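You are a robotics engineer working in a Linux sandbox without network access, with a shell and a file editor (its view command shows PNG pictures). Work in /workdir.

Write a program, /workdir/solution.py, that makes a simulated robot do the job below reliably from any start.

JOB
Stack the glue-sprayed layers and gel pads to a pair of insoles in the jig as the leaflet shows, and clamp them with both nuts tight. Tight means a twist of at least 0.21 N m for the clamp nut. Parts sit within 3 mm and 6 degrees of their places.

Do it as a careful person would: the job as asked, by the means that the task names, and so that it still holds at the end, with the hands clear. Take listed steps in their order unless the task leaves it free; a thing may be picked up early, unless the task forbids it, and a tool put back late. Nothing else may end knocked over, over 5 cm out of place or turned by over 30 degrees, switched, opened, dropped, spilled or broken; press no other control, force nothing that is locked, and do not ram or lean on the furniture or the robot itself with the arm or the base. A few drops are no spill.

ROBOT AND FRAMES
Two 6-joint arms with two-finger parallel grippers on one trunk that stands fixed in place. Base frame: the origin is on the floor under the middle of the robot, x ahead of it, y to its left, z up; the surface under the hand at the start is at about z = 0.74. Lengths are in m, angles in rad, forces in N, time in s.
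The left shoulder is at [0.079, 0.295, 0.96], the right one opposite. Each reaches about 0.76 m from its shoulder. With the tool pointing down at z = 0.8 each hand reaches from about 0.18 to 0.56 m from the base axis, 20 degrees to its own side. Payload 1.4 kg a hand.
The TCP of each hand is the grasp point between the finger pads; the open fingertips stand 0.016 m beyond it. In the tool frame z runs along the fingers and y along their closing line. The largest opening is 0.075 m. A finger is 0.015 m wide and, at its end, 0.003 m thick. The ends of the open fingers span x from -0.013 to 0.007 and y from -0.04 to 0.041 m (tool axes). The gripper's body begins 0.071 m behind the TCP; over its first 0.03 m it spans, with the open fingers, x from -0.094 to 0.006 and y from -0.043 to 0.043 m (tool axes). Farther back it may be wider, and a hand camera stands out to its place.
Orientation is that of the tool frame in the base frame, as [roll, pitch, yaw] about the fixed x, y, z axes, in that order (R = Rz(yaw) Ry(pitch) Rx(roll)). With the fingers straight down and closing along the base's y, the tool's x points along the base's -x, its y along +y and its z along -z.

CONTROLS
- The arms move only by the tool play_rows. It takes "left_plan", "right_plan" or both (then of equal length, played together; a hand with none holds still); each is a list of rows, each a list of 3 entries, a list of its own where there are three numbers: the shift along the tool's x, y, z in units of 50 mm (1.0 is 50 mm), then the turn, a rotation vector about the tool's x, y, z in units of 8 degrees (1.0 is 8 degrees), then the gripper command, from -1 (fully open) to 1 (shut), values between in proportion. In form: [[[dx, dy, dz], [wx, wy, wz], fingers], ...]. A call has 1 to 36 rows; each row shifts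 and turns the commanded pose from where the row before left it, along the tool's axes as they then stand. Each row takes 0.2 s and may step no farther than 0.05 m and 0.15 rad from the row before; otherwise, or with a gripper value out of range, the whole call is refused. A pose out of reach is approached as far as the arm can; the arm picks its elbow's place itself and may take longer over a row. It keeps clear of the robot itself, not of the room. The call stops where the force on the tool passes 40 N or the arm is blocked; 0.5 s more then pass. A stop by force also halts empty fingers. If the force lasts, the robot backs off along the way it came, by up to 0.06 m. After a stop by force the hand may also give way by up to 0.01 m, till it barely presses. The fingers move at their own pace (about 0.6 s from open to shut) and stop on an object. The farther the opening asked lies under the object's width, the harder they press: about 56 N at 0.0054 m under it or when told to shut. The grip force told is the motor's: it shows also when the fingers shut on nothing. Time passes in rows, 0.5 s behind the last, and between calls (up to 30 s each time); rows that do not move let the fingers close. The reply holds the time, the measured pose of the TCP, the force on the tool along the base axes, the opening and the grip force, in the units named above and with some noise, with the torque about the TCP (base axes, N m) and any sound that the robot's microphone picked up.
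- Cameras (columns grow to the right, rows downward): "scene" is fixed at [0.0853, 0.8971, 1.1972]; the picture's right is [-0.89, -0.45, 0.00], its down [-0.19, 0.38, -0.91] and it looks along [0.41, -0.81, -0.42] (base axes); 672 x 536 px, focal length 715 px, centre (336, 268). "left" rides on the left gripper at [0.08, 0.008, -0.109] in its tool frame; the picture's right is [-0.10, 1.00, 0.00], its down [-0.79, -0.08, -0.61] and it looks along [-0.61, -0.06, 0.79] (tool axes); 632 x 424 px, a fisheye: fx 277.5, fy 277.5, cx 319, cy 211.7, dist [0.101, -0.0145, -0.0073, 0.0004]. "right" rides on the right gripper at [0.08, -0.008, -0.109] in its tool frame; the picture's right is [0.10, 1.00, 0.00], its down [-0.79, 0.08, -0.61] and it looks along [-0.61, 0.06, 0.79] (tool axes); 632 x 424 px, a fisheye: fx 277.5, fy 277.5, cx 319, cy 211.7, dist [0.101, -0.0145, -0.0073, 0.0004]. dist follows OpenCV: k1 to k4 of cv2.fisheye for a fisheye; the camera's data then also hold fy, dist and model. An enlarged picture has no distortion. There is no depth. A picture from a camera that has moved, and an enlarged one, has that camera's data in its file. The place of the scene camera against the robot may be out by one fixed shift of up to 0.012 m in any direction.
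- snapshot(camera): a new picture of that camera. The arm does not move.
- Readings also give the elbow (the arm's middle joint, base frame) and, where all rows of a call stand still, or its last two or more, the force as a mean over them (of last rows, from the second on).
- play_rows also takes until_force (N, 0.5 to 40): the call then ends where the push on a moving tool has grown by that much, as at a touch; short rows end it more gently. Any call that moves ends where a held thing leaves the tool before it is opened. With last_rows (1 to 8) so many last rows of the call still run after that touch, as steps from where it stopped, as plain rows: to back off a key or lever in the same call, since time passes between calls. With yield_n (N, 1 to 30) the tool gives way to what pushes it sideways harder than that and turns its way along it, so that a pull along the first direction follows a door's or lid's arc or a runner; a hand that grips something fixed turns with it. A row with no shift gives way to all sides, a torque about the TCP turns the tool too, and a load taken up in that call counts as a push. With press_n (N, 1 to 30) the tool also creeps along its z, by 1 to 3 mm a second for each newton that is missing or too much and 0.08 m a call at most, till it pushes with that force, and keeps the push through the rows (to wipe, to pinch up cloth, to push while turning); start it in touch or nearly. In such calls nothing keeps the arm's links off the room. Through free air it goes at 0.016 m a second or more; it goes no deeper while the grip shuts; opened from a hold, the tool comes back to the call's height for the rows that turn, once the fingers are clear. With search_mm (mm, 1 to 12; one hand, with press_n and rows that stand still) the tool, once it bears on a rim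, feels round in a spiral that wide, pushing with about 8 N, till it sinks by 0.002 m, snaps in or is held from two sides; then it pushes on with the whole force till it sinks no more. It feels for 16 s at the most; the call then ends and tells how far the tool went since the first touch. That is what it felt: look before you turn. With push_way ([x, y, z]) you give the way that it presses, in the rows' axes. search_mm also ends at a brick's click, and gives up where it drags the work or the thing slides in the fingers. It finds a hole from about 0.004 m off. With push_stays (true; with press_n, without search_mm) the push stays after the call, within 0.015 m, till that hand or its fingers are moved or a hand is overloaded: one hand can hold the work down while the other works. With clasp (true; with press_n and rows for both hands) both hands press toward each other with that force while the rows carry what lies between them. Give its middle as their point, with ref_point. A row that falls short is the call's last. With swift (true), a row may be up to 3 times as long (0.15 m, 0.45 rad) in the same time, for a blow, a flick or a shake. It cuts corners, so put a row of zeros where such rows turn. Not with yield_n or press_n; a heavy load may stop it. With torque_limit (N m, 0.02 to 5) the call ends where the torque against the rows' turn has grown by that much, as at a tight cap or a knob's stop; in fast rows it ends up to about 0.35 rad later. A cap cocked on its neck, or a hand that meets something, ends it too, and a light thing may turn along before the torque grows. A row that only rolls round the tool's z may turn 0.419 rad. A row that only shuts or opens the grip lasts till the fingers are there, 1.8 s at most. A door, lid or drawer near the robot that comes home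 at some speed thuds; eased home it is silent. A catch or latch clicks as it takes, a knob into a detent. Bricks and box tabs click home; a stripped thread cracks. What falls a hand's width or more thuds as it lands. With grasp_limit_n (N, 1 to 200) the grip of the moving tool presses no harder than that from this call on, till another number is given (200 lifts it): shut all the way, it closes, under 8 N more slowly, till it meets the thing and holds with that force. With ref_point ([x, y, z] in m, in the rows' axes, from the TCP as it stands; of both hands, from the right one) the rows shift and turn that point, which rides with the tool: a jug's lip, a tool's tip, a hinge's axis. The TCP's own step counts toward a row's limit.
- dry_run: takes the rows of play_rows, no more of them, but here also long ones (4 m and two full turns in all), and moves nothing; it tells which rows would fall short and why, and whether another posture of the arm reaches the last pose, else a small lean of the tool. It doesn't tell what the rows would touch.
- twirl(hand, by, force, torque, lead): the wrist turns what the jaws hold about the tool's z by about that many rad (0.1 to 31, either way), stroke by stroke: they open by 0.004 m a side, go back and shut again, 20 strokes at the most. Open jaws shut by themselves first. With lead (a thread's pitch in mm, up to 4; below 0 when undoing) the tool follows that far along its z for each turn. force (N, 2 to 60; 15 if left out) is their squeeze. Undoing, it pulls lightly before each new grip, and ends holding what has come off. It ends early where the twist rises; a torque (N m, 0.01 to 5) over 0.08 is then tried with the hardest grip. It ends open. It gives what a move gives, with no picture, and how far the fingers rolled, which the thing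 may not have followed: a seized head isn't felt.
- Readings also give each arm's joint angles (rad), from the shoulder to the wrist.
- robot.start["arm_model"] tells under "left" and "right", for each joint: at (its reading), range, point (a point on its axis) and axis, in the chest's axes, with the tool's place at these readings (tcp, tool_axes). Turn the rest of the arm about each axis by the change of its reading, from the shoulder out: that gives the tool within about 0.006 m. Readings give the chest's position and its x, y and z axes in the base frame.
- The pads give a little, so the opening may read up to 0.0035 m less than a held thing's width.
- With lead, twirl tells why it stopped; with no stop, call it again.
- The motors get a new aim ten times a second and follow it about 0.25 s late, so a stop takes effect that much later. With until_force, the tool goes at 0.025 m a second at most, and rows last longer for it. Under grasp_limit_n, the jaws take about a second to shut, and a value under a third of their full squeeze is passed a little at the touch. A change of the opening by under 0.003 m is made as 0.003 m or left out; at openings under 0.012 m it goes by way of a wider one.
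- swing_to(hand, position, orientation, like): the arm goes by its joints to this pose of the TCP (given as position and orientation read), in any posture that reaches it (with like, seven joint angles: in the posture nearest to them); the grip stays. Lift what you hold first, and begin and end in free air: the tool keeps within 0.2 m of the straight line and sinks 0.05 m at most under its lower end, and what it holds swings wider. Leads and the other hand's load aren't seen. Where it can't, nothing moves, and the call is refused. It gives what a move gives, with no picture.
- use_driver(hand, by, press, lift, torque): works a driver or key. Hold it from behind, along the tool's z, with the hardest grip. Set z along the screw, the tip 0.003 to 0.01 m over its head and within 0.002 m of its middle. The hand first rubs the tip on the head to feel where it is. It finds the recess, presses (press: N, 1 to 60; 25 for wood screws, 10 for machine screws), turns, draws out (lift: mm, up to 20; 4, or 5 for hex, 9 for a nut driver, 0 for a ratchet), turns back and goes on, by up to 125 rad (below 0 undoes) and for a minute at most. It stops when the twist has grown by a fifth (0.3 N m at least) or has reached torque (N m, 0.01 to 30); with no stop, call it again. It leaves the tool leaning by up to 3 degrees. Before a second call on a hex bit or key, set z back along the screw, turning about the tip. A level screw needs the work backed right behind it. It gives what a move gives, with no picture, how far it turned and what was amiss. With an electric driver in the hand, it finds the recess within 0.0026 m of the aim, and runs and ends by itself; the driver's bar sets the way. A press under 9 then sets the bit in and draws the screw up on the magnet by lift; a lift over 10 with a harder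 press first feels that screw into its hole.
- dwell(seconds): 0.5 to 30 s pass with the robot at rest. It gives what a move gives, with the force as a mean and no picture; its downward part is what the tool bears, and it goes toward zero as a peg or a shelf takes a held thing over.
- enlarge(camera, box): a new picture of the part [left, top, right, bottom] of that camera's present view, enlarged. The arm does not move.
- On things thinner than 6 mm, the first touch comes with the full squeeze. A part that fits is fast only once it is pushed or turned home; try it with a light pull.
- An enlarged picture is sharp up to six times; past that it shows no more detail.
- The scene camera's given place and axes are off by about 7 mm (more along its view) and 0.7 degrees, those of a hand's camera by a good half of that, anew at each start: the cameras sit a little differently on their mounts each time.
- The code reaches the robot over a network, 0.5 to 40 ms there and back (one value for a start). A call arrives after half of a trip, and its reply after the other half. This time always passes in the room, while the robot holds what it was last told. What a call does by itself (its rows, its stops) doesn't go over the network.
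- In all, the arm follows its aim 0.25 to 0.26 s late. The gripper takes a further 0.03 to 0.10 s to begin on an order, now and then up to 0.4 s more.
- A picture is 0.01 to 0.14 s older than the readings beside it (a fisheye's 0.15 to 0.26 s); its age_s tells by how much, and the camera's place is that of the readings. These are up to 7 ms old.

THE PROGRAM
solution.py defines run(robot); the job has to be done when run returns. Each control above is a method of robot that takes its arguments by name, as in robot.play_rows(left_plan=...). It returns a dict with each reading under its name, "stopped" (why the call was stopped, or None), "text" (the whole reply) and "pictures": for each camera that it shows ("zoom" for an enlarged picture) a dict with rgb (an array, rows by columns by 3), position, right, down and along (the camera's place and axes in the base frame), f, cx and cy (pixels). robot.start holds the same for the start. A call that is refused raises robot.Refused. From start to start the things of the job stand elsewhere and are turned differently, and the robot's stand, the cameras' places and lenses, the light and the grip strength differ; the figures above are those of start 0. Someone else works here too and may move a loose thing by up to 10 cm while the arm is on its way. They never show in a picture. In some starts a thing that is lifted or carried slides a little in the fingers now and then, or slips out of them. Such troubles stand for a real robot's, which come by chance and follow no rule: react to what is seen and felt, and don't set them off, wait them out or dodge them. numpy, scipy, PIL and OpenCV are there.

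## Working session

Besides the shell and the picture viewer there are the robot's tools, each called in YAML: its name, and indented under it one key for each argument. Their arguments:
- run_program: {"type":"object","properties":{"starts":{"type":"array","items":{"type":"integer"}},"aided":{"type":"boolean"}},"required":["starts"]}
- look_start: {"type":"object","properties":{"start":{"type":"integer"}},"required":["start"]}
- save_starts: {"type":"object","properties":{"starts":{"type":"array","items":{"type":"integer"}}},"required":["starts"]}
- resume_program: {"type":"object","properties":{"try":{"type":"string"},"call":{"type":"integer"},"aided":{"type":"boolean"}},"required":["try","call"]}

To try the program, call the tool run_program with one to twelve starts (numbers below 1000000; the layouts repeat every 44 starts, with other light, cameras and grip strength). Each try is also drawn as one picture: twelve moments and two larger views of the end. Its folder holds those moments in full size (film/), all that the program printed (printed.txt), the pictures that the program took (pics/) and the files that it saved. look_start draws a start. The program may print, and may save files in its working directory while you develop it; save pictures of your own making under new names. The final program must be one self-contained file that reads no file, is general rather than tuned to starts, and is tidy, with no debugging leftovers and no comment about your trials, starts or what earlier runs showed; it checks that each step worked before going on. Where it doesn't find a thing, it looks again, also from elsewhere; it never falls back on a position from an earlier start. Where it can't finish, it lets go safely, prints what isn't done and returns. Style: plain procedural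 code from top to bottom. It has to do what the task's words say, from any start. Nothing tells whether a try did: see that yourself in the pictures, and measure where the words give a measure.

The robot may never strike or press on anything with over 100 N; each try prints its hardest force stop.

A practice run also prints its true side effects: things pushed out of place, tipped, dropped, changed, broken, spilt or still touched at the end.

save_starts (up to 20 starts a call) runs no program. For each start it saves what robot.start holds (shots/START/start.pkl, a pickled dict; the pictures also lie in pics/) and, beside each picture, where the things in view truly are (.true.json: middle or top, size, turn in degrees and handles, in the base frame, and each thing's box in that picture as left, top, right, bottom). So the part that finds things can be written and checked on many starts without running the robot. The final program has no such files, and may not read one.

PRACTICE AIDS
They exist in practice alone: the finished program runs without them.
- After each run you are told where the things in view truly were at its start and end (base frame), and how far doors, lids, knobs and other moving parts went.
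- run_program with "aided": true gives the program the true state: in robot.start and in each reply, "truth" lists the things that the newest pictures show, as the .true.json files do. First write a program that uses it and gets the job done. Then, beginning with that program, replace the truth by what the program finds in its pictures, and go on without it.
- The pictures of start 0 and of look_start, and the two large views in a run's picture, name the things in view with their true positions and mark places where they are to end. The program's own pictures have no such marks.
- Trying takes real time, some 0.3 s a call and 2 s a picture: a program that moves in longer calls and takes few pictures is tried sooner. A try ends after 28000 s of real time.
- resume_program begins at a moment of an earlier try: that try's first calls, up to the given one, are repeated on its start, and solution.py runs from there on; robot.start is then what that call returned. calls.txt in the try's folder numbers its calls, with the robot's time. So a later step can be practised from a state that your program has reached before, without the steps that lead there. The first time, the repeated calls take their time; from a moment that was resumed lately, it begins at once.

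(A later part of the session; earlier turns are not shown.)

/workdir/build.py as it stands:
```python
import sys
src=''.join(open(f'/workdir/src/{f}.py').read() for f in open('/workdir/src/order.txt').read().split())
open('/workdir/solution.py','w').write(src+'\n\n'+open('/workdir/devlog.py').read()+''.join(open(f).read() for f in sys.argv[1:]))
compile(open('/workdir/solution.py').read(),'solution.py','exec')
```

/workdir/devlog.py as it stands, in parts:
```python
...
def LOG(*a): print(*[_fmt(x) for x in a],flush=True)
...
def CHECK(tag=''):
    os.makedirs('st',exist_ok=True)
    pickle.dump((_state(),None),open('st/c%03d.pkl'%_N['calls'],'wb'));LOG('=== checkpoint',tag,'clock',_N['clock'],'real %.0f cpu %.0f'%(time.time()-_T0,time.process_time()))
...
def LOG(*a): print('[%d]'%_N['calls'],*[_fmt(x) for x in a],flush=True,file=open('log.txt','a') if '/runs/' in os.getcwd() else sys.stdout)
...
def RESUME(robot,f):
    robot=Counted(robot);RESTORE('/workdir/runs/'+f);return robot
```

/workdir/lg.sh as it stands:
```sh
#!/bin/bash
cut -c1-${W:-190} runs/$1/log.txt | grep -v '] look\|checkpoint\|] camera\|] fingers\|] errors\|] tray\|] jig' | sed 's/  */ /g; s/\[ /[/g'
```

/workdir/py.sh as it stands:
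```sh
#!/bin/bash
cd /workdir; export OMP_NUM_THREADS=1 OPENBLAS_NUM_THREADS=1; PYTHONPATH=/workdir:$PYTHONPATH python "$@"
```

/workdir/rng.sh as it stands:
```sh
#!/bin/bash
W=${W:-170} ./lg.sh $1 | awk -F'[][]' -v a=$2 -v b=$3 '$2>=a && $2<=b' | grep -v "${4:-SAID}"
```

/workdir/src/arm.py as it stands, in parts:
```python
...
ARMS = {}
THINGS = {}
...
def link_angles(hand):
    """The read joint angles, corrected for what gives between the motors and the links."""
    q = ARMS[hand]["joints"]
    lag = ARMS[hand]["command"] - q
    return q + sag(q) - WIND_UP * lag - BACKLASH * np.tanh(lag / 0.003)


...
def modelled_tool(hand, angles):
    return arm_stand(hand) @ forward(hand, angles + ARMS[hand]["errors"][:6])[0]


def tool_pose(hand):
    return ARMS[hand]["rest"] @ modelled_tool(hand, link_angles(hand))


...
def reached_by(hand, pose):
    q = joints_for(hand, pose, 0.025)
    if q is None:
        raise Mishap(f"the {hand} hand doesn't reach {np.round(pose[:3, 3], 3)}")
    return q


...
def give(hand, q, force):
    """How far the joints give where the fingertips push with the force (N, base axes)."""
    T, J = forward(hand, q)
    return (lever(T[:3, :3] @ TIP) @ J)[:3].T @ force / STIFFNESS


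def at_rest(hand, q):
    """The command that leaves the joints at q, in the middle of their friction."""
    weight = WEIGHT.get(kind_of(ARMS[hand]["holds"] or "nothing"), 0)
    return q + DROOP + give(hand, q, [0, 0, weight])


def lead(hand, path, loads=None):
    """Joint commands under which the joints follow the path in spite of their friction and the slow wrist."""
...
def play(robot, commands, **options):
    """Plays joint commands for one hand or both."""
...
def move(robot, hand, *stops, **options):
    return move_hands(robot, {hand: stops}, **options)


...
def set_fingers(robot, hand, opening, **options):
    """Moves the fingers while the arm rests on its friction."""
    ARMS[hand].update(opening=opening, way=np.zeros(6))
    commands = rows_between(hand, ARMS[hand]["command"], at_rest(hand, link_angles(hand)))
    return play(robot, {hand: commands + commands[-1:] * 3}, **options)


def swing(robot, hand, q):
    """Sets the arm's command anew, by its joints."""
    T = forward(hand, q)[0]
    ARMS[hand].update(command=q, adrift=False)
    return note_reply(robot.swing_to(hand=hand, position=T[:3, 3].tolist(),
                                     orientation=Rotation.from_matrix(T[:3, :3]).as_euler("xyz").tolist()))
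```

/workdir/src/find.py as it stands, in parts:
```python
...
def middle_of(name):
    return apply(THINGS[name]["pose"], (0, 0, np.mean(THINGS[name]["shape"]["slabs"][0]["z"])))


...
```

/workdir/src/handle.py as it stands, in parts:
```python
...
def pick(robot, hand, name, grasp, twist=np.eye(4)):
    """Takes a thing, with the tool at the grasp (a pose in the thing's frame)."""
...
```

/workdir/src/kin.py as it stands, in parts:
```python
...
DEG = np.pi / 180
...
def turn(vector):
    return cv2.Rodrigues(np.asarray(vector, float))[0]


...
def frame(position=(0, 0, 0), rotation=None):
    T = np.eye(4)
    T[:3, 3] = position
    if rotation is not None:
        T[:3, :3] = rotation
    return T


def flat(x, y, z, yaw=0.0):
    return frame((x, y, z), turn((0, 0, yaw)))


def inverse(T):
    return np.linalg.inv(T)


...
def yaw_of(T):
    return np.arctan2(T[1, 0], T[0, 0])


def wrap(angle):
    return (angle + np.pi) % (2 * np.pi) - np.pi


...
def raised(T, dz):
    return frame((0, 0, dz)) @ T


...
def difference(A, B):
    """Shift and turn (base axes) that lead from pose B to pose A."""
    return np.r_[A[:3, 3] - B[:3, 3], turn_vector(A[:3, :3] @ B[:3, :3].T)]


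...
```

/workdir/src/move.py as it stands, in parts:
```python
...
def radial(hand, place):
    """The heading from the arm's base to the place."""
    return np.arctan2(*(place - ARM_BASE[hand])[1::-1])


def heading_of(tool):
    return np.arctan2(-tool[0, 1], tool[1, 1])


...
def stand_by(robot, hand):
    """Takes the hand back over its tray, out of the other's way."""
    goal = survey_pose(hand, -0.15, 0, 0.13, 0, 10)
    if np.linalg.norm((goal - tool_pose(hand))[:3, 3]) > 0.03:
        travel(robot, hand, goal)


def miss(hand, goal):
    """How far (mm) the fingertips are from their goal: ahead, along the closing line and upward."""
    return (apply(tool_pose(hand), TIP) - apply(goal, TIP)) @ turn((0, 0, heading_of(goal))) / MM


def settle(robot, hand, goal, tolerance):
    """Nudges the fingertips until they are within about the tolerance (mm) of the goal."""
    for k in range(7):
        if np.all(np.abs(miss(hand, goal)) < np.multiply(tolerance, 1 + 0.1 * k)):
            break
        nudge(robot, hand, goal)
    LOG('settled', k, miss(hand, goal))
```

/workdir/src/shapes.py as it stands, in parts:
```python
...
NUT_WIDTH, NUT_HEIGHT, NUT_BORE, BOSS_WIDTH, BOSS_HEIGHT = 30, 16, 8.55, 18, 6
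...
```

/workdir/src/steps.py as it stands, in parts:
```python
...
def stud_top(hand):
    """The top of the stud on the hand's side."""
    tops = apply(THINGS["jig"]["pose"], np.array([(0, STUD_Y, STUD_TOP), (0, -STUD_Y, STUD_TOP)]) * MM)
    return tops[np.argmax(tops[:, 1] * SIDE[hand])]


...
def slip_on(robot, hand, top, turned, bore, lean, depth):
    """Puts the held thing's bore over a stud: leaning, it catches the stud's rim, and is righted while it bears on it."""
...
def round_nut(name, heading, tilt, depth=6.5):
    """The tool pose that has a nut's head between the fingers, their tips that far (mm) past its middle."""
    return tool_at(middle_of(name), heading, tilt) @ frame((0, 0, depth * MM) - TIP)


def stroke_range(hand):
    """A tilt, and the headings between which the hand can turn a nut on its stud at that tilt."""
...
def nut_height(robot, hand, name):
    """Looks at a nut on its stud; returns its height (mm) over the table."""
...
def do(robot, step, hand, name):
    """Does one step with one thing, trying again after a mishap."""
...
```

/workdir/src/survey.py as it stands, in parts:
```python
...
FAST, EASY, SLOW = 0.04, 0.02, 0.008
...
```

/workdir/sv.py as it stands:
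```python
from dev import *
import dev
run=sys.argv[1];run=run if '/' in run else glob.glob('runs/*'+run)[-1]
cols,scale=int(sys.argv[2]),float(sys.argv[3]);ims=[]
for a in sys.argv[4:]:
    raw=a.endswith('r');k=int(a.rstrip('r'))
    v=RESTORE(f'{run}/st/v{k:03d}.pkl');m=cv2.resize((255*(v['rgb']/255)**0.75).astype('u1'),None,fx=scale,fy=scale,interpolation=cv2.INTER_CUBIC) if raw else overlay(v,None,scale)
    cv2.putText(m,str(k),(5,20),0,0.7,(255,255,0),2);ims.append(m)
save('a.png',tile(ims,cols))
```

View /workdir/pics/a.png

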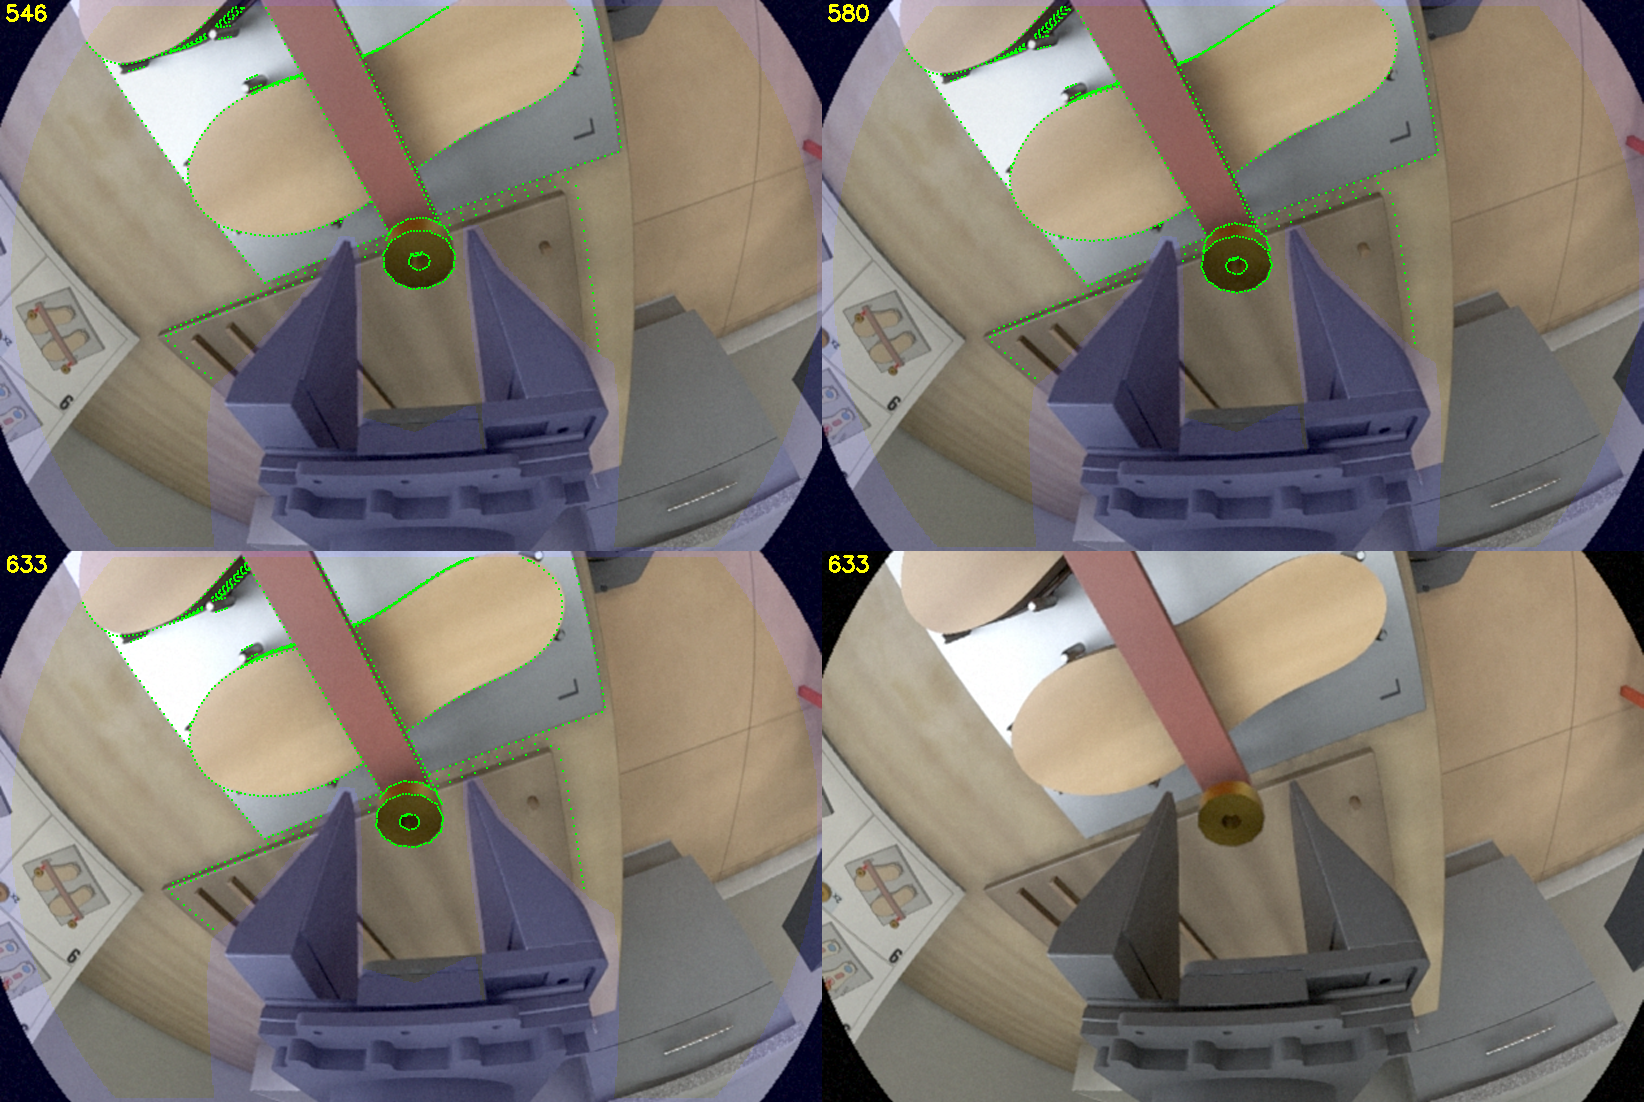

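```bash
cd /workdir && ./rng.sh 037_start22 636 700 | cut -c1-150 | head -50; W=400 grep "^\[\(546\|633\)\] look" runs/037_start22/log.txt | cut -c1-500; grep -h "NUT\|stroke" runs/033_start22/log.txt | head -24 | cut -c1-120
```

```text
[636] settled 3 [1.1 -1.4 1.5]
[638] stroke 27.50 [7.6 0.8 0.7] 0.08 [-8.3 -0.8 4.1]
[643] settled 3 [2.0 -1.8 1.4]
[645] stroke 27.20 [8.7 0.9 -0.2] 0.08 [-6.8 -0.8 3.4]
[648] NUT 139/0.92 [-2.7 1.9 54.6] [496 22.6] 2.82 1.52
[651] settled 3 [1.3 -0.3 -0.5]
[653] stroke 27.20 [8.9 1.3 -2.1] 0.06 [-10.5 -0.1 2.3]
[657] settled 2 [-2.9 1.0 -0.9]
[658] MISHAP the fingers missed the left nut on its stud
[663] BEFORE left nut 128/0.95
[671] settled 6 [-0.0 -2.7 -1.3]
[672] GRIP left nut 27.50
[675] LOAD left nut 110/0.88 [0.7 0.3 4.2 0.0 13.7 -0.0] 27.50
[677] LOAD left nut 130/0.80 [3.0 -0.2 5.4 0.0 27.7 -0.0] 27.20
[681] MISHAP stopped in row 3 (left hand): the arm was blocked; the commanded pose is now the measured one
[686] LOAD left nut 127/0.93 [6.2 -0.1 6.2 0.0 40.9 -0.0] 26.90
[688] LOAD left nut 150/0.71 [8.4 0.5 4.4 0.0 52.2 -0.0] 26.90
[692] MISHAP stopped in row 3 (left hand): the arm was blocked; the commanded pose is now the measured one
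[697] LOAD left nut 117/0.47 [13.8 -0.1 -6.1 0.0 51.9 -0.0] 26.90
[699] LOAD left nut 143/0.55 [14.9 1.1 -10.3 0.0 51.2 -0.0] 27.20
[546] look left [1.4 1.5 0.5 -3.3 -4.0 3.5] Ltray:95/0.61 Lboard:49/0.84 Lfoam:48/0.83 Lcover:54/0.87 Lblock:164/0.97 Rfoam:19/0.84 Rcover:26/0.73 Rblock:49/0.69 jig:163/0.73 Lnut:133/0.89 bar:123/0.85 ODD Rboard:29/0.38
[633] look left [0.3 0.8 0.0 -1.1 -1.5 -2.0] Ltray:90/0.77 Lboard:73/0.89 Lfoam:68/0.79 Lcover:72/0.75 Lblock:185/0.85 Rboard:29/0.62 Rfoam:23/0.48 Rcover:30/0.57 Rblock:61/0.56 jig:179/0.72 Lnut:133/0.93 bar:135/0.99 ODD 
```

```bash
cd /workdir && cat > exp/n4.py <<'E'
def circ(robot,hand,name,heading,tilt,force=(0,0,0),roll=0,depth=5):
    start = radial(hand, middle_of(name))
    start += wrap(heading_of(tool_pose(hand)) - start)
    headings = np.linspace(start, heading, int(abs(heading - start) / 0.13) + 2)[1:]
    R=frame(middle_of(name),turn((roll*DEG,0,0)))@frame(-middle_of(name))
    path = [link_angles(hand)] + [reached_by(hand, R@round_nut(name, each, tilt, depth)) for each in headings]
    return play(robot, {hand: lead(hand, path, [give(hand, q, force) for q in path])})
def run(robot):
    robot=RESUME(robot,'033_start22/st/c140.pkl')
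    hand,name='left','left nut';nut=THINGS[name];tilt,low,high=stroke_range(hand);LOG(tilt/DEG,low/DEG,high/DEG)
    stand_by(robot,'right')
    do(robot,right_nut,hand,name)
    nut["pose"] = flat(*nut["pose"][:3, 3], radial(hand, middle_of(name)))
    pick(robot, hand, name, inverse(nut["pose"]) @ round_nut(name, yaw_of(nut["pose"]), tilt))
    slip_on(robot, hand, flat(*stud_top(hand), 0.35 * low + 0.65 * high), np.eye(4), NUT_BORE, 16, 8)
    nut.update(on="jig", pose=flat(*nut["pose"][:3, 3]));ARMS[hand]["holds"] = None
    set_fingers(robot,hand,0.048);circ(robot,hand,name,high,tilt);h0=nut_height(robot,hand,name)
    CHECK('on stud')
    def grip(at):
        settle(robot, hand, round_nut(name, at, tilt, 5), (2.5, 3, 2));set_fingers(robot, hand, 0, grasp_limit_n=30)
    def free():
        set_fingers(robot,hand,0.048);swing(robot,hand,at_rest(hand,link_angles(hand)))
    for force,roll in (((0,0,-2),0),((0,0,1),0),((0,0,-2),4),((3,0,-2),0),((0,0,-6),4),((0,0,0),0)):
        for k in range(2):
            grip(high);r=circ(robot,hand,name,low,tilt,force,roll)
            LOG('stroke',force,roll,ARMS[hand]['width']*1e3,r[hand+'_moment'][2],miss(hand,round_nut(name,low,tilt,5)))
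            free();circ(robot,hand,name,high,tilt);h=nut_height(robot,hand,name)
        LOG('RESULT',force,roll,h-h0)
        if h<h0-0.35:
            for k in range(3):
                circ(robot,hand,name,low,tilt);grip(low);circ(robot,hand,name,high,tilt,(0,0,1.5));free()
            circ(robot,hand,name,high-0.2,tilt);circ(robot,hand,name,high,tilt)
            LOG('undone',nut_height(robot,hand,name)-h0)
E
python build.py exp/n4.py
```

```text
(no output)
```

resume_program:
  try: "033_start22"
  call: 140

```text
start 22: the program ran to its end; ended at 929 s after 252 calls; force stops 0; side effects: none; picture: runs/040_start22/film.png
truly, at the start (base frame, m): lay-up jig middle [0.595, 0.01, 0.772], turned -90.0 degrees; left-foot fibre board middle [0.627, 0.209, 0.758], turned -91.0 degrees; left-foot cut-out foam layer middle [0.629, 0.309, 0.759], turned -91.0 degrees; left-foot top cover middle [0.63, 0.409, 0.758], turned -91.0 degrees; left-foot press block middle [0.465, 0.256, 0.756], turned -1.0 degrees; heel gel pad middle [0.502, 0.43, 0.758], turned -91.0 degrees; arch gel pad middle [0.434, 0.441, 0.758], turned -91.0 degrees; ball gel pad middle [0.429, 0.391, 0.758], turned -91.0 degrees; toe gel pad middle [0.498, 0.383, 0.758], turned -91.0 degrees; right-foot fibre board middle [0.617, -0.212, 0.758], turned -95.0 degrees; right-foot cut-out foam layer middle [0.609, -0.312, 0.759], turned -95.0 degrees; right-foot top cover middle [0.601, -0.412, 0.758], turned -95.0 degrees; right-foot press block middle [0.452, -0.244, 0.756], turned 175.0 degrees; heel gel pad middle [0.472, -0.42, 0.758], turned -95.0 degrees; arch gel pad middle [0.403, -0.425, 0.758], turned -95.0 degrees; ball gel pad middle [0.402, -0.375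, 0.758], turned -95.0 degrees
truly, at the end (base frame, m): lay-up jig middle [0.474, 0.017, 0.772], turned -90.0 degrees; left-foot fibre board middle [0.627, 0.209, 0.758], turned -91.0 degrees; left-foot cut-out foam layer middle [0.629, 0.309, 0.759], turned -91.0 degrees; left-foot top cover middle [0.63, 0.409, 0.758], turned -91.0 degrees; left-foot press block middle [0.465, 0.256, 0.756], turned -1.0 degrees; arch gel pad middle [0.434, 0.441, 0.758], turned -91.0 degrees; ball gel pad middle [0.429, 0.391, 0.758], turned -91.0 degrees; right-foot fibre board middle [0.617, -0.212, 0.758], turned -95.0 degrees; right-foot cut-out foam layer middle [0.609, -0.312, 0.759], turned -95.0 degrees; right-foot top cover middle [0.601, -0.412, 0.758], turned -95.0 degrees; right-foot press block middle [0.452, -0.244, 0.756], turned 175.0 degrees; heel gel pad middle [0.472, -0.42, 0.758], turned -95.0 degrees; arch gel pad middle [0.403, -0.425, 0.758], turned -95.0 degrees; ball gel pad middle [0.402, -0.375, 0.758], turned -95.0 degrees; toe gel pad middle [0.473, -0.373, 0.758], turned -95.0 degrees; clamp bar middle [0.482, -0.56, 0.744], turned 176.0 degrees
Trying again: the left nut doesn't stand upright
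Trying again: the left nut doesn't stand upright
```

```bash
cd /workdir; W=130 ./lg.sh 040_start22 | grep -v settled | tail -70
```

```text
[158] seed left nut 0.41 0.45 [423 272] 0.41
[158] seed left nut 0.06 0.37 [525 426] -2.42
[164] EXAMINE left nut (0.27 0.53) [-0.2 0.7 -0.5] 0.36 234 0.32 [425 390 9.5] lean 8.85 -9.57
[164] level 0.29 [9.6 0.6 -7.4 -11.4]
[170] EXAMINE left nut (0.42 0.44) [2.6 1.1 0.7] 0.84 327 0.95 [429 273 23.2] lean 89.87 -81.07
[170] nut grasp 9.94 45.00 89.87
[172] BEFORE left nut 133/0.77
[175] GRIP left nut 27.20
[175] nut lean left 25.00
[178] LOAD left nut 89/0.99 [0.9 -0.2 1.0 0.0 0.5 -0.0] 27.20
[179] PUT left nut [7.8 -0.9 10.3 -0.1 -0.6 -0.3]
[182] STOOD left nut 121/0.31 [2.8 -1.9 0.0]
[182] MISHAP the left nut doesn't stand upright
[187] seed left nut 0.53 0.79 [452 270] 1.71
[187] seed left nut 0.49 0.59 [424 392] 0.58
[187] seed left nut 0.42 0.36 [496 388] -0.31
[187] seed left nut 0.07 0.37 [526 426] -2.28
[193] EXAMINE left nut (0.55 0.49) [0.9 0.2 1.0] 0.94 268 1.00 [446 272 23.5] lean 0.06 6.94
[193] level 0.93 [23.4 14.4 6.4 0.4]
[195] BEFORE left nut 133/0.95
[197] GRIP left nut 27.20
[200] LOAD left nut 90/0.91 [0.7 -0.2 0.5 -0.0 0.5 0.0] 27.20
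[202] LOAD left nut 90/0.90 [0.6 -0.2 0.5 -0.0 0.3 0.0] 27.20
[204] slip [-4.8 0.2 -1.8 0.1 -15.7 -0.0]
[205] slip [0.5 -0.1 -3.0 0.3 -16.1 0.1]
[206] slip [0.8 -0.4 -6.5 0.1 0.0 0.2]
[207] slip [0.5 -0.2 -9.6 0.1 0.1 0.1]
[210] NUT 133/0.84 [-0.4 -0.1 54.9] [494 19.4] 4.19 0.00
[212] stroke 0/0/-2 0 28.90 0.09 [-0.6 -0.1 -2.7]
[216] NUT 133/0.95 [-0.1 0.3 53.5] [494 19.5] 4.15 0.00
[218] stroke 0/0/-2 0 28.60 0.07 [-1.5 -0.1 0.6]
[222] NUT 139/0.91 [-0.0 0.2 53.0] [494 19.4] 4.16 0.00
[222] RESULT 0/0/-2 0 -1.85
[240] NUT 133/0.98 [-0.1 0.3 54.2] [494 19.4] 4.08 0.00
[240] undone -0.68
[242] stroke 0/0/1 0 28.20 0.08 [-1.9 -0.1 -1.9]
[246] NUT 139/0.93 [-0.1 0.2 53.7] [494 19.5] 4.09 0.00
[248] stroke 0/0/1 0 27.20 0.08 [-1.5 -0.0 -0.6]
[252] NUT 133/0.95 [-0.0 0.3 52.9] [494 19.4] 4.08 0.00
[252] RESULT 0/0/1 0 -2.03
[270] NUT 133/0.96 [-0.5 0.4 54.3] [494 19.4] 4.05 0.00
[270] undone -0.62
[272] stroke 0/0/-2 4 27.20 0.08 [-2.5 -0.0 -3.0]
[276] NUT 133/0.89 [-0.1 0.3 53.6] [494 19.5] 4.03 0.00
[278] stroke 0/0/-2 4 27.50 0.06 [-0.3 0.3 -1.6]
[282] NUT 133/0.92 [-0.2 0.3 52.9] [494 19.5] 3.99 0.00
[282] RESULT 0/0/-2 4 -1.97
[300] NUT 133/0.92 [0.1 0.4 54.2] [494 19.4] 4.00 0.00
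[300] undone -0.64
[303] stroke 3/0/-2 0 28.60 0.07 [1.3 -0.6 -0.3]
[307] NUT 139/0.94 [-0.0 0.3 53.6] [494 19.4] 4.01 0.00
[309] stroke 3/0/-2 0 27.20 0.07 [-0.2 -0.1 -0.8]
[313] NUT 133/0.92 [-0.0 0.2 53.0] [494 19.4] 4.01 0.00
[313] RESULT 3/0/-2 0 -1.93
[331] NUT 133/0.95 [-0.1 0.2 54.3] [494 19.5] 4.03 0.00
[331] undone -0.61
[333] stroke 0/0/-6 4 27.20 0.06 [-0.7 -0.3 -5.1]
[337] NUT 133/0.92 [-0.1 0.3 53.4] [494 19.4] 4.00 0.00
[339] stroke 0/0/-6 4 27.20 0.07 [1.9 0.3 -1.9]
[343] NUT 133/0.93 [-0.1 0.2 53.0] [494 19.4] 3.98 0.00
[343] RESULT 0/0/-6 4 -1.92
[361] NUT 133/0.94 [-0.2 0.2 54.3] [494 19.5] 3.98 0.00
[361] undone -0.61
[364] stroke 0/0/0 0 28.60 0.08 [1.0 0.1 -1.7]
[368] NUT 139/0.95 [-0.1 0.4 53.4] [494 19.4] 3.97 0.00
[370] stroke 0/0/0 0 27.20 0.05 [0.0 0.1 -0.8]
[374] NUT 133/0.97 [-0.0 0.3 52.9] [494 19.4] 3.97 0.00
[374] RESULT 0/0/0 0 -1.96
[392] NUT 133/0.96 [0.1 0.1 54.3] [494 19.4] 3.94 0.00
[392] undone -0.62
```

```bash
cd /workdir && python - <<'E'
s=open('exp/n4.py').read()
head=s[:s.index('def run(robot)')]
open('exp/n5.py','w').write(head+'''
def run(robot):
    robot=RESUME(robot,'040_start22/st/c210.pkl')
    hand,name='left','left nut';nut=THINGS[name];tilt,low,high=stroke_range(hand)
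    def grip(at,depth=5):
        settle(robot, hand, round_nut(name, at, tilt, depth), (2.5, 3, 2));set_fingers(robot, hand, 0, grasp_limit_n=30)
    def free():
        set_fingers(robot,hand,0.048);swing(robot,hand,at_rest(hand,link_angles(hand)))
    for force,roll,depth in (((0,0,0),0,3),((0,0,-2),4,5),((3,0,-2),0,5),((0,0,-2),0,3),((0,3,-2),0,3),((0,0,-5),4,5)):
        for k in range(3):
            grip(high,depth);LOG('gripped',miss(hand,round_nut(name,high,tilt,depth)))
            r=circ(robot,hand,name,low,tilt,force,roll,depth)
            LOG('stroke',force,roll,ARMS[hand]['width']*1e3,np.array(r[hand+'_force']),miss(hand,round_nut(name,low,tilt,depth)))
            free();circ(robot,hand,name,high,tilt);h=nut_height(robot,hand,name)
            if h<54: break
        LOG('RESULT',force,roll,depth,k,h)
        if h<54:
            for k in range(2):
                circ(robot,hand,name,low,tilt);grip(low);circ(robot,hand,name,high,tilt,(0,0,3*k))
                if k: move(robot,hand,(raised(round_nut(name,high,tilt,5),0.004),SLOW));LOG('lifted',miss(hand,round_nut(name,high,tilt,5)))
                free()
            LOG('undone',nut_height(robot,hand,name))
''')
E
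python build.py exp/n5.py
```

```text
(no output)
```

resume_program:
  try: "040_start22"
  call: 210

```text
start 22: the program ran to its end; ended at 737 s after 114 calls; force stops 0; side effects: none; picture: runs/041_start22/film.png
truly, at the start (base frame, m): lay-up jig middle [0.595, 0.01, 0.772], turned -90.0 degrees; left-foot fibre board middle [0.627, 0.209, 0.758], turned -91.0 degrees; left-foot cut-out foam layer middle [0.629, 0.309, 0.759], turned -91.0 degrees; left-foot top cover middle [0.63, 0.409, 0.758], turned -91.0 degrees; left-foot press block middle [0.465, 0.256, 0.756], turned -1.0 degrees; heel gel pad middle [0.502, 0.43, 0.758], turned -91.0 degrees; arch gel pad middle [0.434, 0.441, 0.758], turned -91.0 degrees; ball gel pad middle [0.429, 0.391, 0.758], turned -91.0 degrees; toe gel pad middle [0.498, 0.383, 0.758], turned -91.0 degrees; right-foot fibre board middle [0.617, -0.212, 0.758], turned -95.0 degrees; right-foot cut-out foam layer middle [0.609, -0.312, 0.759], turned -95.0 degrees; right-foot top cover middle [0.601, -0.412, 0.758], turned -95.0 degrees; right-foot press block middle [0.452, -0.244, 0.756], turned 175.0 degrees; heel gel pad middle [0.472, -0.42, 0.758], turned -95.0 degrees; arch gel pad middle [0.403, -0.425, 0.758], turned -95.0 degrees; ball gel pad middle [0.402, -0.375, 0.758], turned -95.0 degrees
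truly, at the end (base frame, m): lay-up jig middle [0.474, 0.017, 0.772], turned -90.0 degrees; left-foot fibre board middle [0.627, 0.209, 0.758], turned -91.0 degrees; left-foot cut-out foam layer middle [0.629, 0.309, 0.759], turned -91.0 degrees; left-foot top cover middle [0.63, 0.409, 0.758], turned -91.0 degrees; left-foot press block middle [0.465, 0.256, 0.756], turned -1.0 degrees; arch gel pad middle [0.434, 0.441, 0.758], turned -91.0 degrees; ball gel pad middle [0.429, 0.391, 0.758], turned -91.0 degrees; right-foot fibre board middle [0.617, -0.212, 0.758], turned -95.0 degrees; right-foot cut-out foam layer middle [0.609, -0.312, 0.759], turned -95.0 degrees; right-foot top cover middle [0.601, -0.412, 0.758], turned -95.0 degrees; right-foot press block middle [0.452, -0.244, 0.756], turned 175.0 degrees; heel gel pad middle [0.472, -0.42, 0.758], turned -95.0 degrees; arch gel pad middle [0.403, -0.425, 0.758], turned -95.0 degrees; ball gel pad middle [0.402, -0.375, 0.758], turned -95.0 degrees; toe gel pad middle [0.473, -0.373, 0.758], turned -95.0 degrees; clamp bar middle [0.482, -0.56, 0.744], turned 176.0 degrees
```

```bash
cd /workdir; W=130 ./lg.sh 041_start22 | grep -v settled | tail -70
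```

```text
[213] gripped [0.2 -0.3 1.1]
[214] stroke 0/0/0 0 28.90 [5.9 -1.7 -0.6] [-0.9 -0.1 0.5]
[218] NUT 133/0.92 [-0.2 0.2 53.7] [494 19.5] 4.14 0.00
[218] RESULT 0/0/0 0 3 0 53.71
[227] lifted [1.9 -0.2 2.0]
[230] NUT 133/0.95 [-0.1 0.3 54.3] [494 19.6] 4.11 0.00
[230] undone 54.27
[231] gripped [1.8 -0.7 0.7]
[232] stroke 0/0/-2 4 27.20 [2.9 -2.1 1.0] [0.3 0.3 -1.0]
[236] NUT 139/0.93 [-0.2 0.3 53.5] [494 19.6] 4.10 0.00
[236] RESULT 0/0/-2 4 5 0 53.53
[246] lifted [0.5 0.0 4.9]
[249] NUT 139/0.90 [-0.3 0.2 54.3] [494 19.6] 4.09 0.00
[249] undone 54.34
[252] gripped [2.0 -0.5 -1.1]
[253] stroke 3/0/-2 0 28.60 [2.8 -2.1 0.8] [-0.1 -0.4 -2.1]
[257] NUT 133/0.92 [-0.3 0.2 53.7] [494 19.6] 4.09 0.00
[257] RESULT 3/0/-2 0 5 0 53.74
[266] lifted [0.4 -0.2 3.1]
[269] NUT 139/0.96 [-0.1 0.4 54.0] [494 19.6] 4.13 0.00
[269] undone 54.04
[270] gripped [0.7 -0.5 2.0]
[271] stroke 0/0/-2 0 28.60 [6.1 -2.0 1.3] [-0.8 -0.0 1.0]
[275] NUT 133/0.93 [-0.2 0.3 53.6] [494 19.4] 4.09 0.00
[275] RESULT 0/0/-2 0 3 0 53.63
[284] lifted [0.4 0.1 4.2]
[287] NUT 133/0.84 [-0.3 0.1 54.6] [494 19.5] 4.07 0.00
[287] undone 54.60
[288] gripped [-0.2 -0.6 1.3]
[289] stroke 0/3/-2 0 28.20 [3.9 -3.8 0.9] [0.4 -0.2 0.1]
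[293] NUT 133/0.95 [-0.2 0.3 53.5] [494 19.5] 4.08 0.00
[293] RESULT 0/3/-2 0 3 0 53.52
[302] lifted [0.7 -0.7 2.2]
[305] NUT 139/0.95 [-0.1 0.4 54.1] [494 19.6] 4.10 0.00
[305] undone 54.06
[307] gripped [3.4 -0.8 1.2]
[308] stroke 0/0/-5 4 27.20 [3.2 -2.3 3.8] [1.7 0.1 -1.8]
[312] NUT 139/0.95 [-0.1 0.3 53.4] [494 19.5] 4.09 0.00
[312] RESULT 0/0/-5 4 5 0 53.43
[321] lifted [1.0 -0.6 3.4]
[324] NUT 139/0.96 [-0.1 0.3 54.1] [494 19.6] 4.07 0.00
[324] undone 54.15
```

```bash
cd /workdir && grep -n "PLACED bar" runs/033_start*/log.txt | cut -c1-150; n=$(grep "PLACED bar" runs/033_start22/log.txt | head -1 | sed 's/\[\([0-9]*\)\].*/\1/'); ./rng.sh 033_start22 $n $((n+90)) 'SAID\|settled\|seed' | cut -c1-140 | head -50
```

```text
runs/033_start22/log.txt:384:[453] PLACED bar [-0.6 -0.8 5.5 -1.2 1.4 0.3] 256/0.85
runs/033_start3/log.txt:373:[425] PLACED bar [1.2 0.8 1.3 -0.3 0.4 -0.3] 249/0.89
[453] PLACED bar [-0.6 -0.8 5.5 -1.2 1.4 0.3] 256/0.85
[454] nut grasp 6.95 45.00 89.84
[456] BEFORE left nut 133/0.80
[460] GRIP left nut 27.20
[460] nut lean left 30.00
[463] LOAD left nut 86/1.00 [-2.1 -0.2 1.2 0.0 1.0 -0.0] 27.20
[464] PUT left nut [0.5 -0.9 -0.4 -0.0 -0.0 -0.3]
[467] STOOD left nut 133/0.99 [2.4 -0.6 0.0]
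[470] BEFORE left nut 133/1.00
[472] GRIP left nut 27.20
[475] LOAD left nut 86/0.98 [-1.4 -0.1 0.2 -0.0 -0.6 -0.0] 27.20
[477] LOAD left nut 86/0.98 [-1.6 -0.2 0.6 -0.0 -0.6 -0.0] 27.20
[479] slip [-4.7 -0.2 0.1 0.1 -15.7 0.2]
[480] slip [0.6 -0.2 -4.6 0.6 -16.3 0.2]
[481] slip [0.8 0.2 -7.8 0.4 -0.3 -0.0]
[482] slip [0.1 -0.3 -7.9 0.4 -0.1 -0.1]
[482] range 0.00 -117.81 72.19
[488] REGRIP 134/0.90 55.15 27.20 62.43
[496] REGRIP 130/0.28 52.97 26.90 65.38
[502] REGRIP 134/0.21 52.77 26.90 62.03
[508] REGRIP 133/0.23 53.13 26.90 62.31
[514] REGRIP 134/0.19 53.14 26.90 62.55
[520] REGRIP 133/0.23 53.73 26.90 62.03
[526] REGRIP 134/0.63 54.30 26.90 62.24
[533] REGRIP 133/0.31 51.76 27.20 7.71
[534] twist 0.08 7.39 27.20
[535] twist 0.10 5.57 27.20
[536] twist 0.10 4.10 27.20
[537] twist 0.10 2.19 27.20
[538] twist 0.08 0.45 27.20
[539] twist 0.08 -1.45 27.20
[540] twist 0.10 -2.78 27.20
[541] twist 0.04 -4.77 27.20
[542] twist 0.03 -6.67 27.20
[543] twist 0.08 -7.89 27.20
```

```bash
cd /workdir && ./rng.sh 037_start22 459 512 'SAID\|seed' | cut -c1-150; ls runs/037_start22/st | head -30 | tr '\n' ' '; ./py.sh sv.py 037_start22 2 1.3 467 468 470 471
```

```text
[459] grasp bar 18.00 0.00
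[461] BEFORE bar 274/0.86
[462] settled 0 [-0.5 -1.4 -0.8]
[463] GRIP bar 21.40
[467] LOAD bar 129/0.85 [-2.3 0.3 0.6 0.0 -0.6 0.0] 21.40
[468] WATCH bar:392/0.70 [1.7 -0.2 0.2 0.0 0.7 0.0]
[470] LOAD bar 129/0.76 [-0.4 0.5 1.4 0.0 0.4 0.0] 21.40
[471] WATCH bar:422/0.67 [0.4 -0.2 0.2 -0.3 -0.0 -0.0]
[474] settled 3 [1.6 -0.2 1.4]
[475] slip [-3.4 -1.3 -1.2 -9.2 -9.1 89.5]
[476] slip [4.7 -2.6 1.1 -9.6 -9.9 89.5]
[477] slip [3.4 -1.5 -2.3 -0.4 -0.1 89.9]
[478] slip [2.7 -1.4 -2.6 -0.4 -0.7 89.7]
[478] MISHAP the bar hasn't gone over the stud
[483] LOAD bar 128/0.81 [-1.8 0.2 0.1 0.0 0.4 0.0] 21.40
[484] WATCH bar:382/0.68 [0.7 -0.1 0.5 -0.3 0.0 0.0]
[486] LOAD bar 129/0.82 [-2.3 0.2 0.4 0.0 0.5 0.0] 21.40
[487] WATCH bar:414/0.77 [1.5 -0.2 0.3 -0.5 0.7 0.1]
[489] settled 2 [0.7 -1.3 0.1]
[490] slip [-2.7 -0.1 -1.2 -9.5 -9.5 89.4]
[491] slip [2.2 -1.2 -0.1 -9.7 -9.8 89.5]
[492] slip [4.7 -1.0 -1.1 -0.3 -0.5 90.0]
[493] slip [3.8 -1.2 -1.6 -0.3 -0.8 90.1]
[493] MISHAP the bar hasn't gone over the stud
[498] LOAD bar 129/0.84 [-2.5 0.2 0.5 0.0 1.5 0.0] 21.40
[499] WATCH bar:362/0.69 [1.1 -0.2 0.6 -0.2 0.2 0.0]
[501] LOAD bar 129/0.78 [-2.9 0.2 0.7 0.0 1.6 0.0] 21.40
[502] WATCH bar:390/0.68 [5.2 -0.3 -0.1 -0.4 0.9 0.2]
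[504] settled 2 [1.0 -0.0 -0.4]
[505] slip [-4.2 -0.6 -2.8 -9.5 -9.1 89.7]
[506] slip [0.8 0.7 -4.5 -9.3 -9.1 89.7]
[507] slip [1.2 0.5 -5.2 -0.2 -0.5 90.1]
[508] slip [0.6 -0.3 -18.7 0.5 -0.1 90.1]
[511] PLACED bar [-0.2 -0.5 3.6 0.8 -0.3 -0.8] 180/0.72
[512] nut grasp 6.95 45.00 89.84
c511.pkl c523.pkl v461.pkl v467.pkl v468.pkl v470.pkl v471.pkl v483.pkl v484.pkl v486.pkl v487.pkl v498.pkl v499.pkl v501.pkl v502.pkl v511.pkl v514.pkl v519.pkl v523.pkl v526.pkl v532.pkl v534.pkl v546.pkl v557.pkl v568.pkl v580.pkl v593.pkl v607.pkl v620.pkl v633.pkl 
```

View /workdir/pics/a.png

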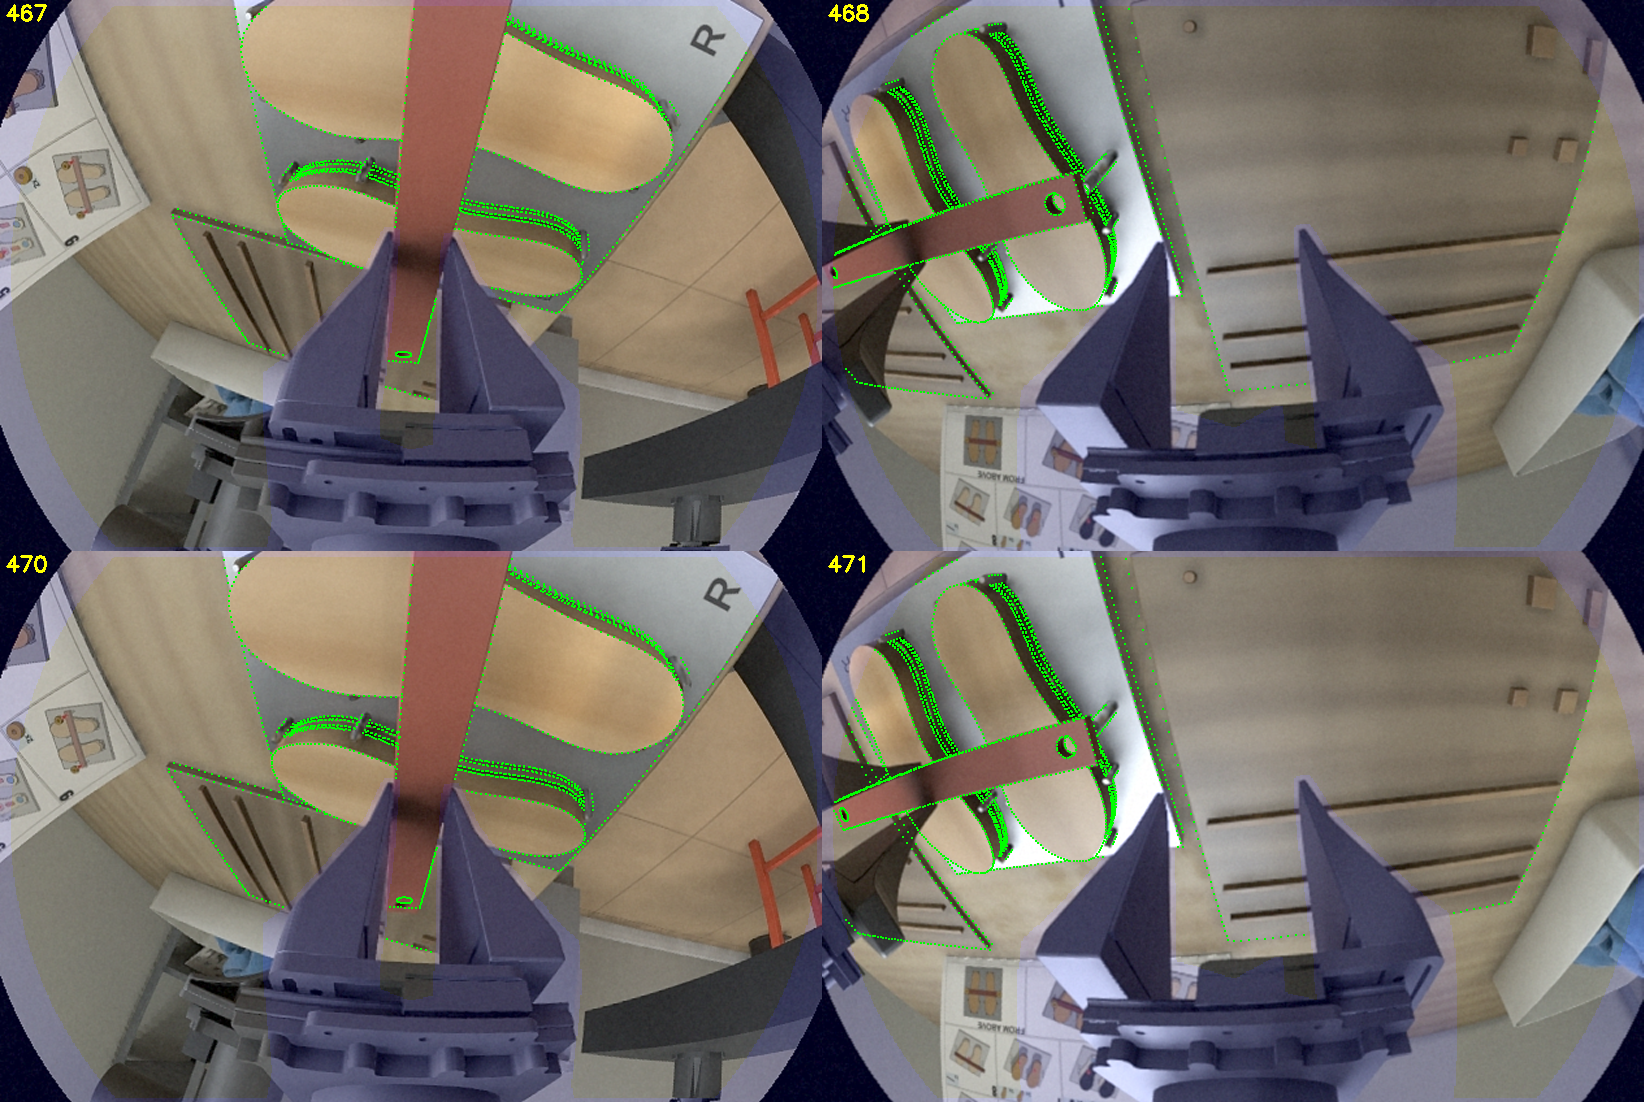

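```bash
cd /workdir && ls runs/036_start22 runs/036_start22/film | head -30; cat > /tmp/a.py <<'E'
from dev import *
fs=[f for r,a,b in (('033',139,221),('035',222,395),('036',396,459),('037',460,640)) for f in sorted(glob.glob(f'runs/{r}_start22/st/v*.pkl')) if a<=int(f[-7:-4])<=b]
for f in fs[:60:6]+fs[60:]:
    (a,t),v=pickle.load(open(f,'rb'));ARMS.clear();ARMS.update(a);h=v['hand']
    P=t['jig']['pose']
    print(f[-7:-4],h[0],P[:2,3]*1e3,'%.2f'%(yaw_of(P)/DEG),np.round(difference(tool_pose(h),modelled_tool(h,link_angles(h)))*1e3,1),a[h]['holds'] or '')
E
./py.sh /tmp/a.py | sed 's/  */ /g' | awk 'NR<12 || NR>30'
```

```text
runs/036_start22:
calls.txt
film
film.png
log.txt
pics
printed.txt
solution.py
st

runs/036_start22/film:
00_453s.png
01_477s.png
02_533s.png
03_563s.png
04_626s.png
05_659s.png
06_733s.png
07_774s.png
08_860s.png
09_905s.png
10_1008s.png
11_1015s.png
143 r [494.824 20.044] 4.04 [-0.9 -0.4 -0.2 10.2 -1. -1.4] 
188 r [494.833 19.976] 4.01 [ 8.3 -33.9 -0.8 6.3 1.7 55. ] 
142 l [494.42 19.113] 4.20 [-0.2 -0. -0.3 -1.3 2.1 -2.1] 
166 r [494.613 19.285] 4.39 [-0.5 -2.2 -0.5 -0.6 3. 3.1] right board
189 l [494.688 19.331] 4.25 [ 0. 0.8 0.9 -1.2 3.1 -0.4] 
215 r [494.599 18.844] 4.29 [-0.5 -1.2 -0.6 -0.5 0.9 2. ] right foam
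241 l [494.898 19.49 ] 4.55 [-0. 0.1 0.1 1.5 0. -1.3] 
272 l [494.82 19.364] 4.54 [ 0.7 0.9 1. -2.2 0.7 -1.3] left heel
307 r [494.785 19.278] 4.11 [-1.2 -0.7 -0.4 -1.6 1.1 2.5] 
336 l [495.099 19.677] 4.66 [ 0.6 1.4 -0.8 1.1 1.5 1.2] 
369 l [494.475 19.546] 4.40 [ 0.8 1.3 0.4 0.9 -1.1 1.5] left ball
449 r [494.99 17.787] 4.23 [ -1.3 -1.9 1.6 -12. -1.2 -2.6] right block
456 r [494.977 17.794] 4.23 [ -0.8 -2. 1.2 -12.6 -1.2 -1.4] right block
459 r [494.903 17.885] 4.23 [ -0.8 -0.9 0.7 -11. -1.4 1.4] 
461 r [494.903 17.885] 4.23 [ 2.2 0.2 1.7 -11.8 -0.7 3.3] 
467 r [494.893 17.889] 4.22 [-0.6 -0.5 -0.1 -1.5 0.7 1.7] bar
468 l [495.54 19.453] 3.93 [ 1.6 1.3 0.4 -1.8 -3.1 -6.2] 
470 r [495.538 19.456] 3.94 [-0. 1.2 -0.2 -1.2 1.5 -2.5] bar
471 l [495.664 21.135] 3.74 [ 2.2 3. -0. -3.5 -3.8 -8.7] 
483 r [495.617 21.128] 3.75 [ 0.1 3.1 -0. -0. 1.1 -4.9] bar
484 l [496.54 22.137] 3.33 [ 4.2 3.7 0.1 -2.6 -1.3 -17.6] 
486 r [496.541 22.138] 3.33 [ 0.8 4.3 -0.1 -0.5 1.7 -11.4] bar
487 l [496.458 23.804] 2.46 [ 7.1 5.2 0.4 -1.6 -0.2 -33.6] 
498 r [496.452 23.81 ] 2.47 [ 0.7 5.7 -0.2 0.4 2.5 -26.4] bar
499 l [497.263 25.783] 2.16 [ 8.7 7.4 -0.2 -3.6 -0.5 -38.3] 
501 r [497.223 25.75 ] 2.17 [ 1.3 7.6 -0.4 -0.2 3.6 -31.6] bar
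502 l [498.007 25.29 ] 1.89 [ 10.2 6.9 0.1 -2.5 -0.2 -43.1] 
511 r [498.04 25.282] 1.91 [ 0.2 8.8 -0.6 -1.4 4.5 -33.6] 
514 l [498.04 25.282] 1.91 [-0.3 -1.9 1.9 7.8 -0.4 -8.6] 
519 l [497.211 25.167] 2.05 [ 6.7 5.3 -3.2 -7. -19.5 -14.7] left nut
523 l [497.211 25.167] 2.05 [ 7.1 5.4 -3.4 -3.1 -17.8 -15.8] 
526 l [496.96 24.539] 2.45 [ 7.3 4.6 -1.2 0.2 -12.8 -21.7] 
532 l [496.96 24.539] 2.45 [-0.3 -0.1 0.6 0.1 -1.9 2.4] left nut
534 l [496.96 24.539] 2.45 [ 3.2 5.9 -0.3 -0.9 -7.5 -41.4] left nut
546 l [496.38 24.169] 2.55 [ 4.2 7. 0.3 -4.1 -11.6 -37.9] 
557 l [495.985 23.852] 2.68 [ 3.7 7.2 0.3 -1.9 -5.2 -34.9] 
568 l [495.849 23.341] 2.80 [ 2.9 7. 0.1 -6. -8.3 -33.6] 
580 l [495.396 22.935] 2.94 [ 1.8 6.5 -0.4 -9.1 -14.3 -32.3] 
593 l [495.253 22.773] 2.97 [ 1.3 6.6 -0.3 -8.7 -17.3 -33.1] 
607 l [495.045 22.614] 2.97 [ 1. 6.5 -0.7 -7.7 -15.4 -32.1] 
620 l [494.876 22.471] 3.00 [ 0.3 6.4 -0.4 -9.4 -19.1 -33.5] 
633 l [495.304 22.555] 2.88 [ 0.4 7.2 -0.4 -10.5 -20.6 -35.5] 
```

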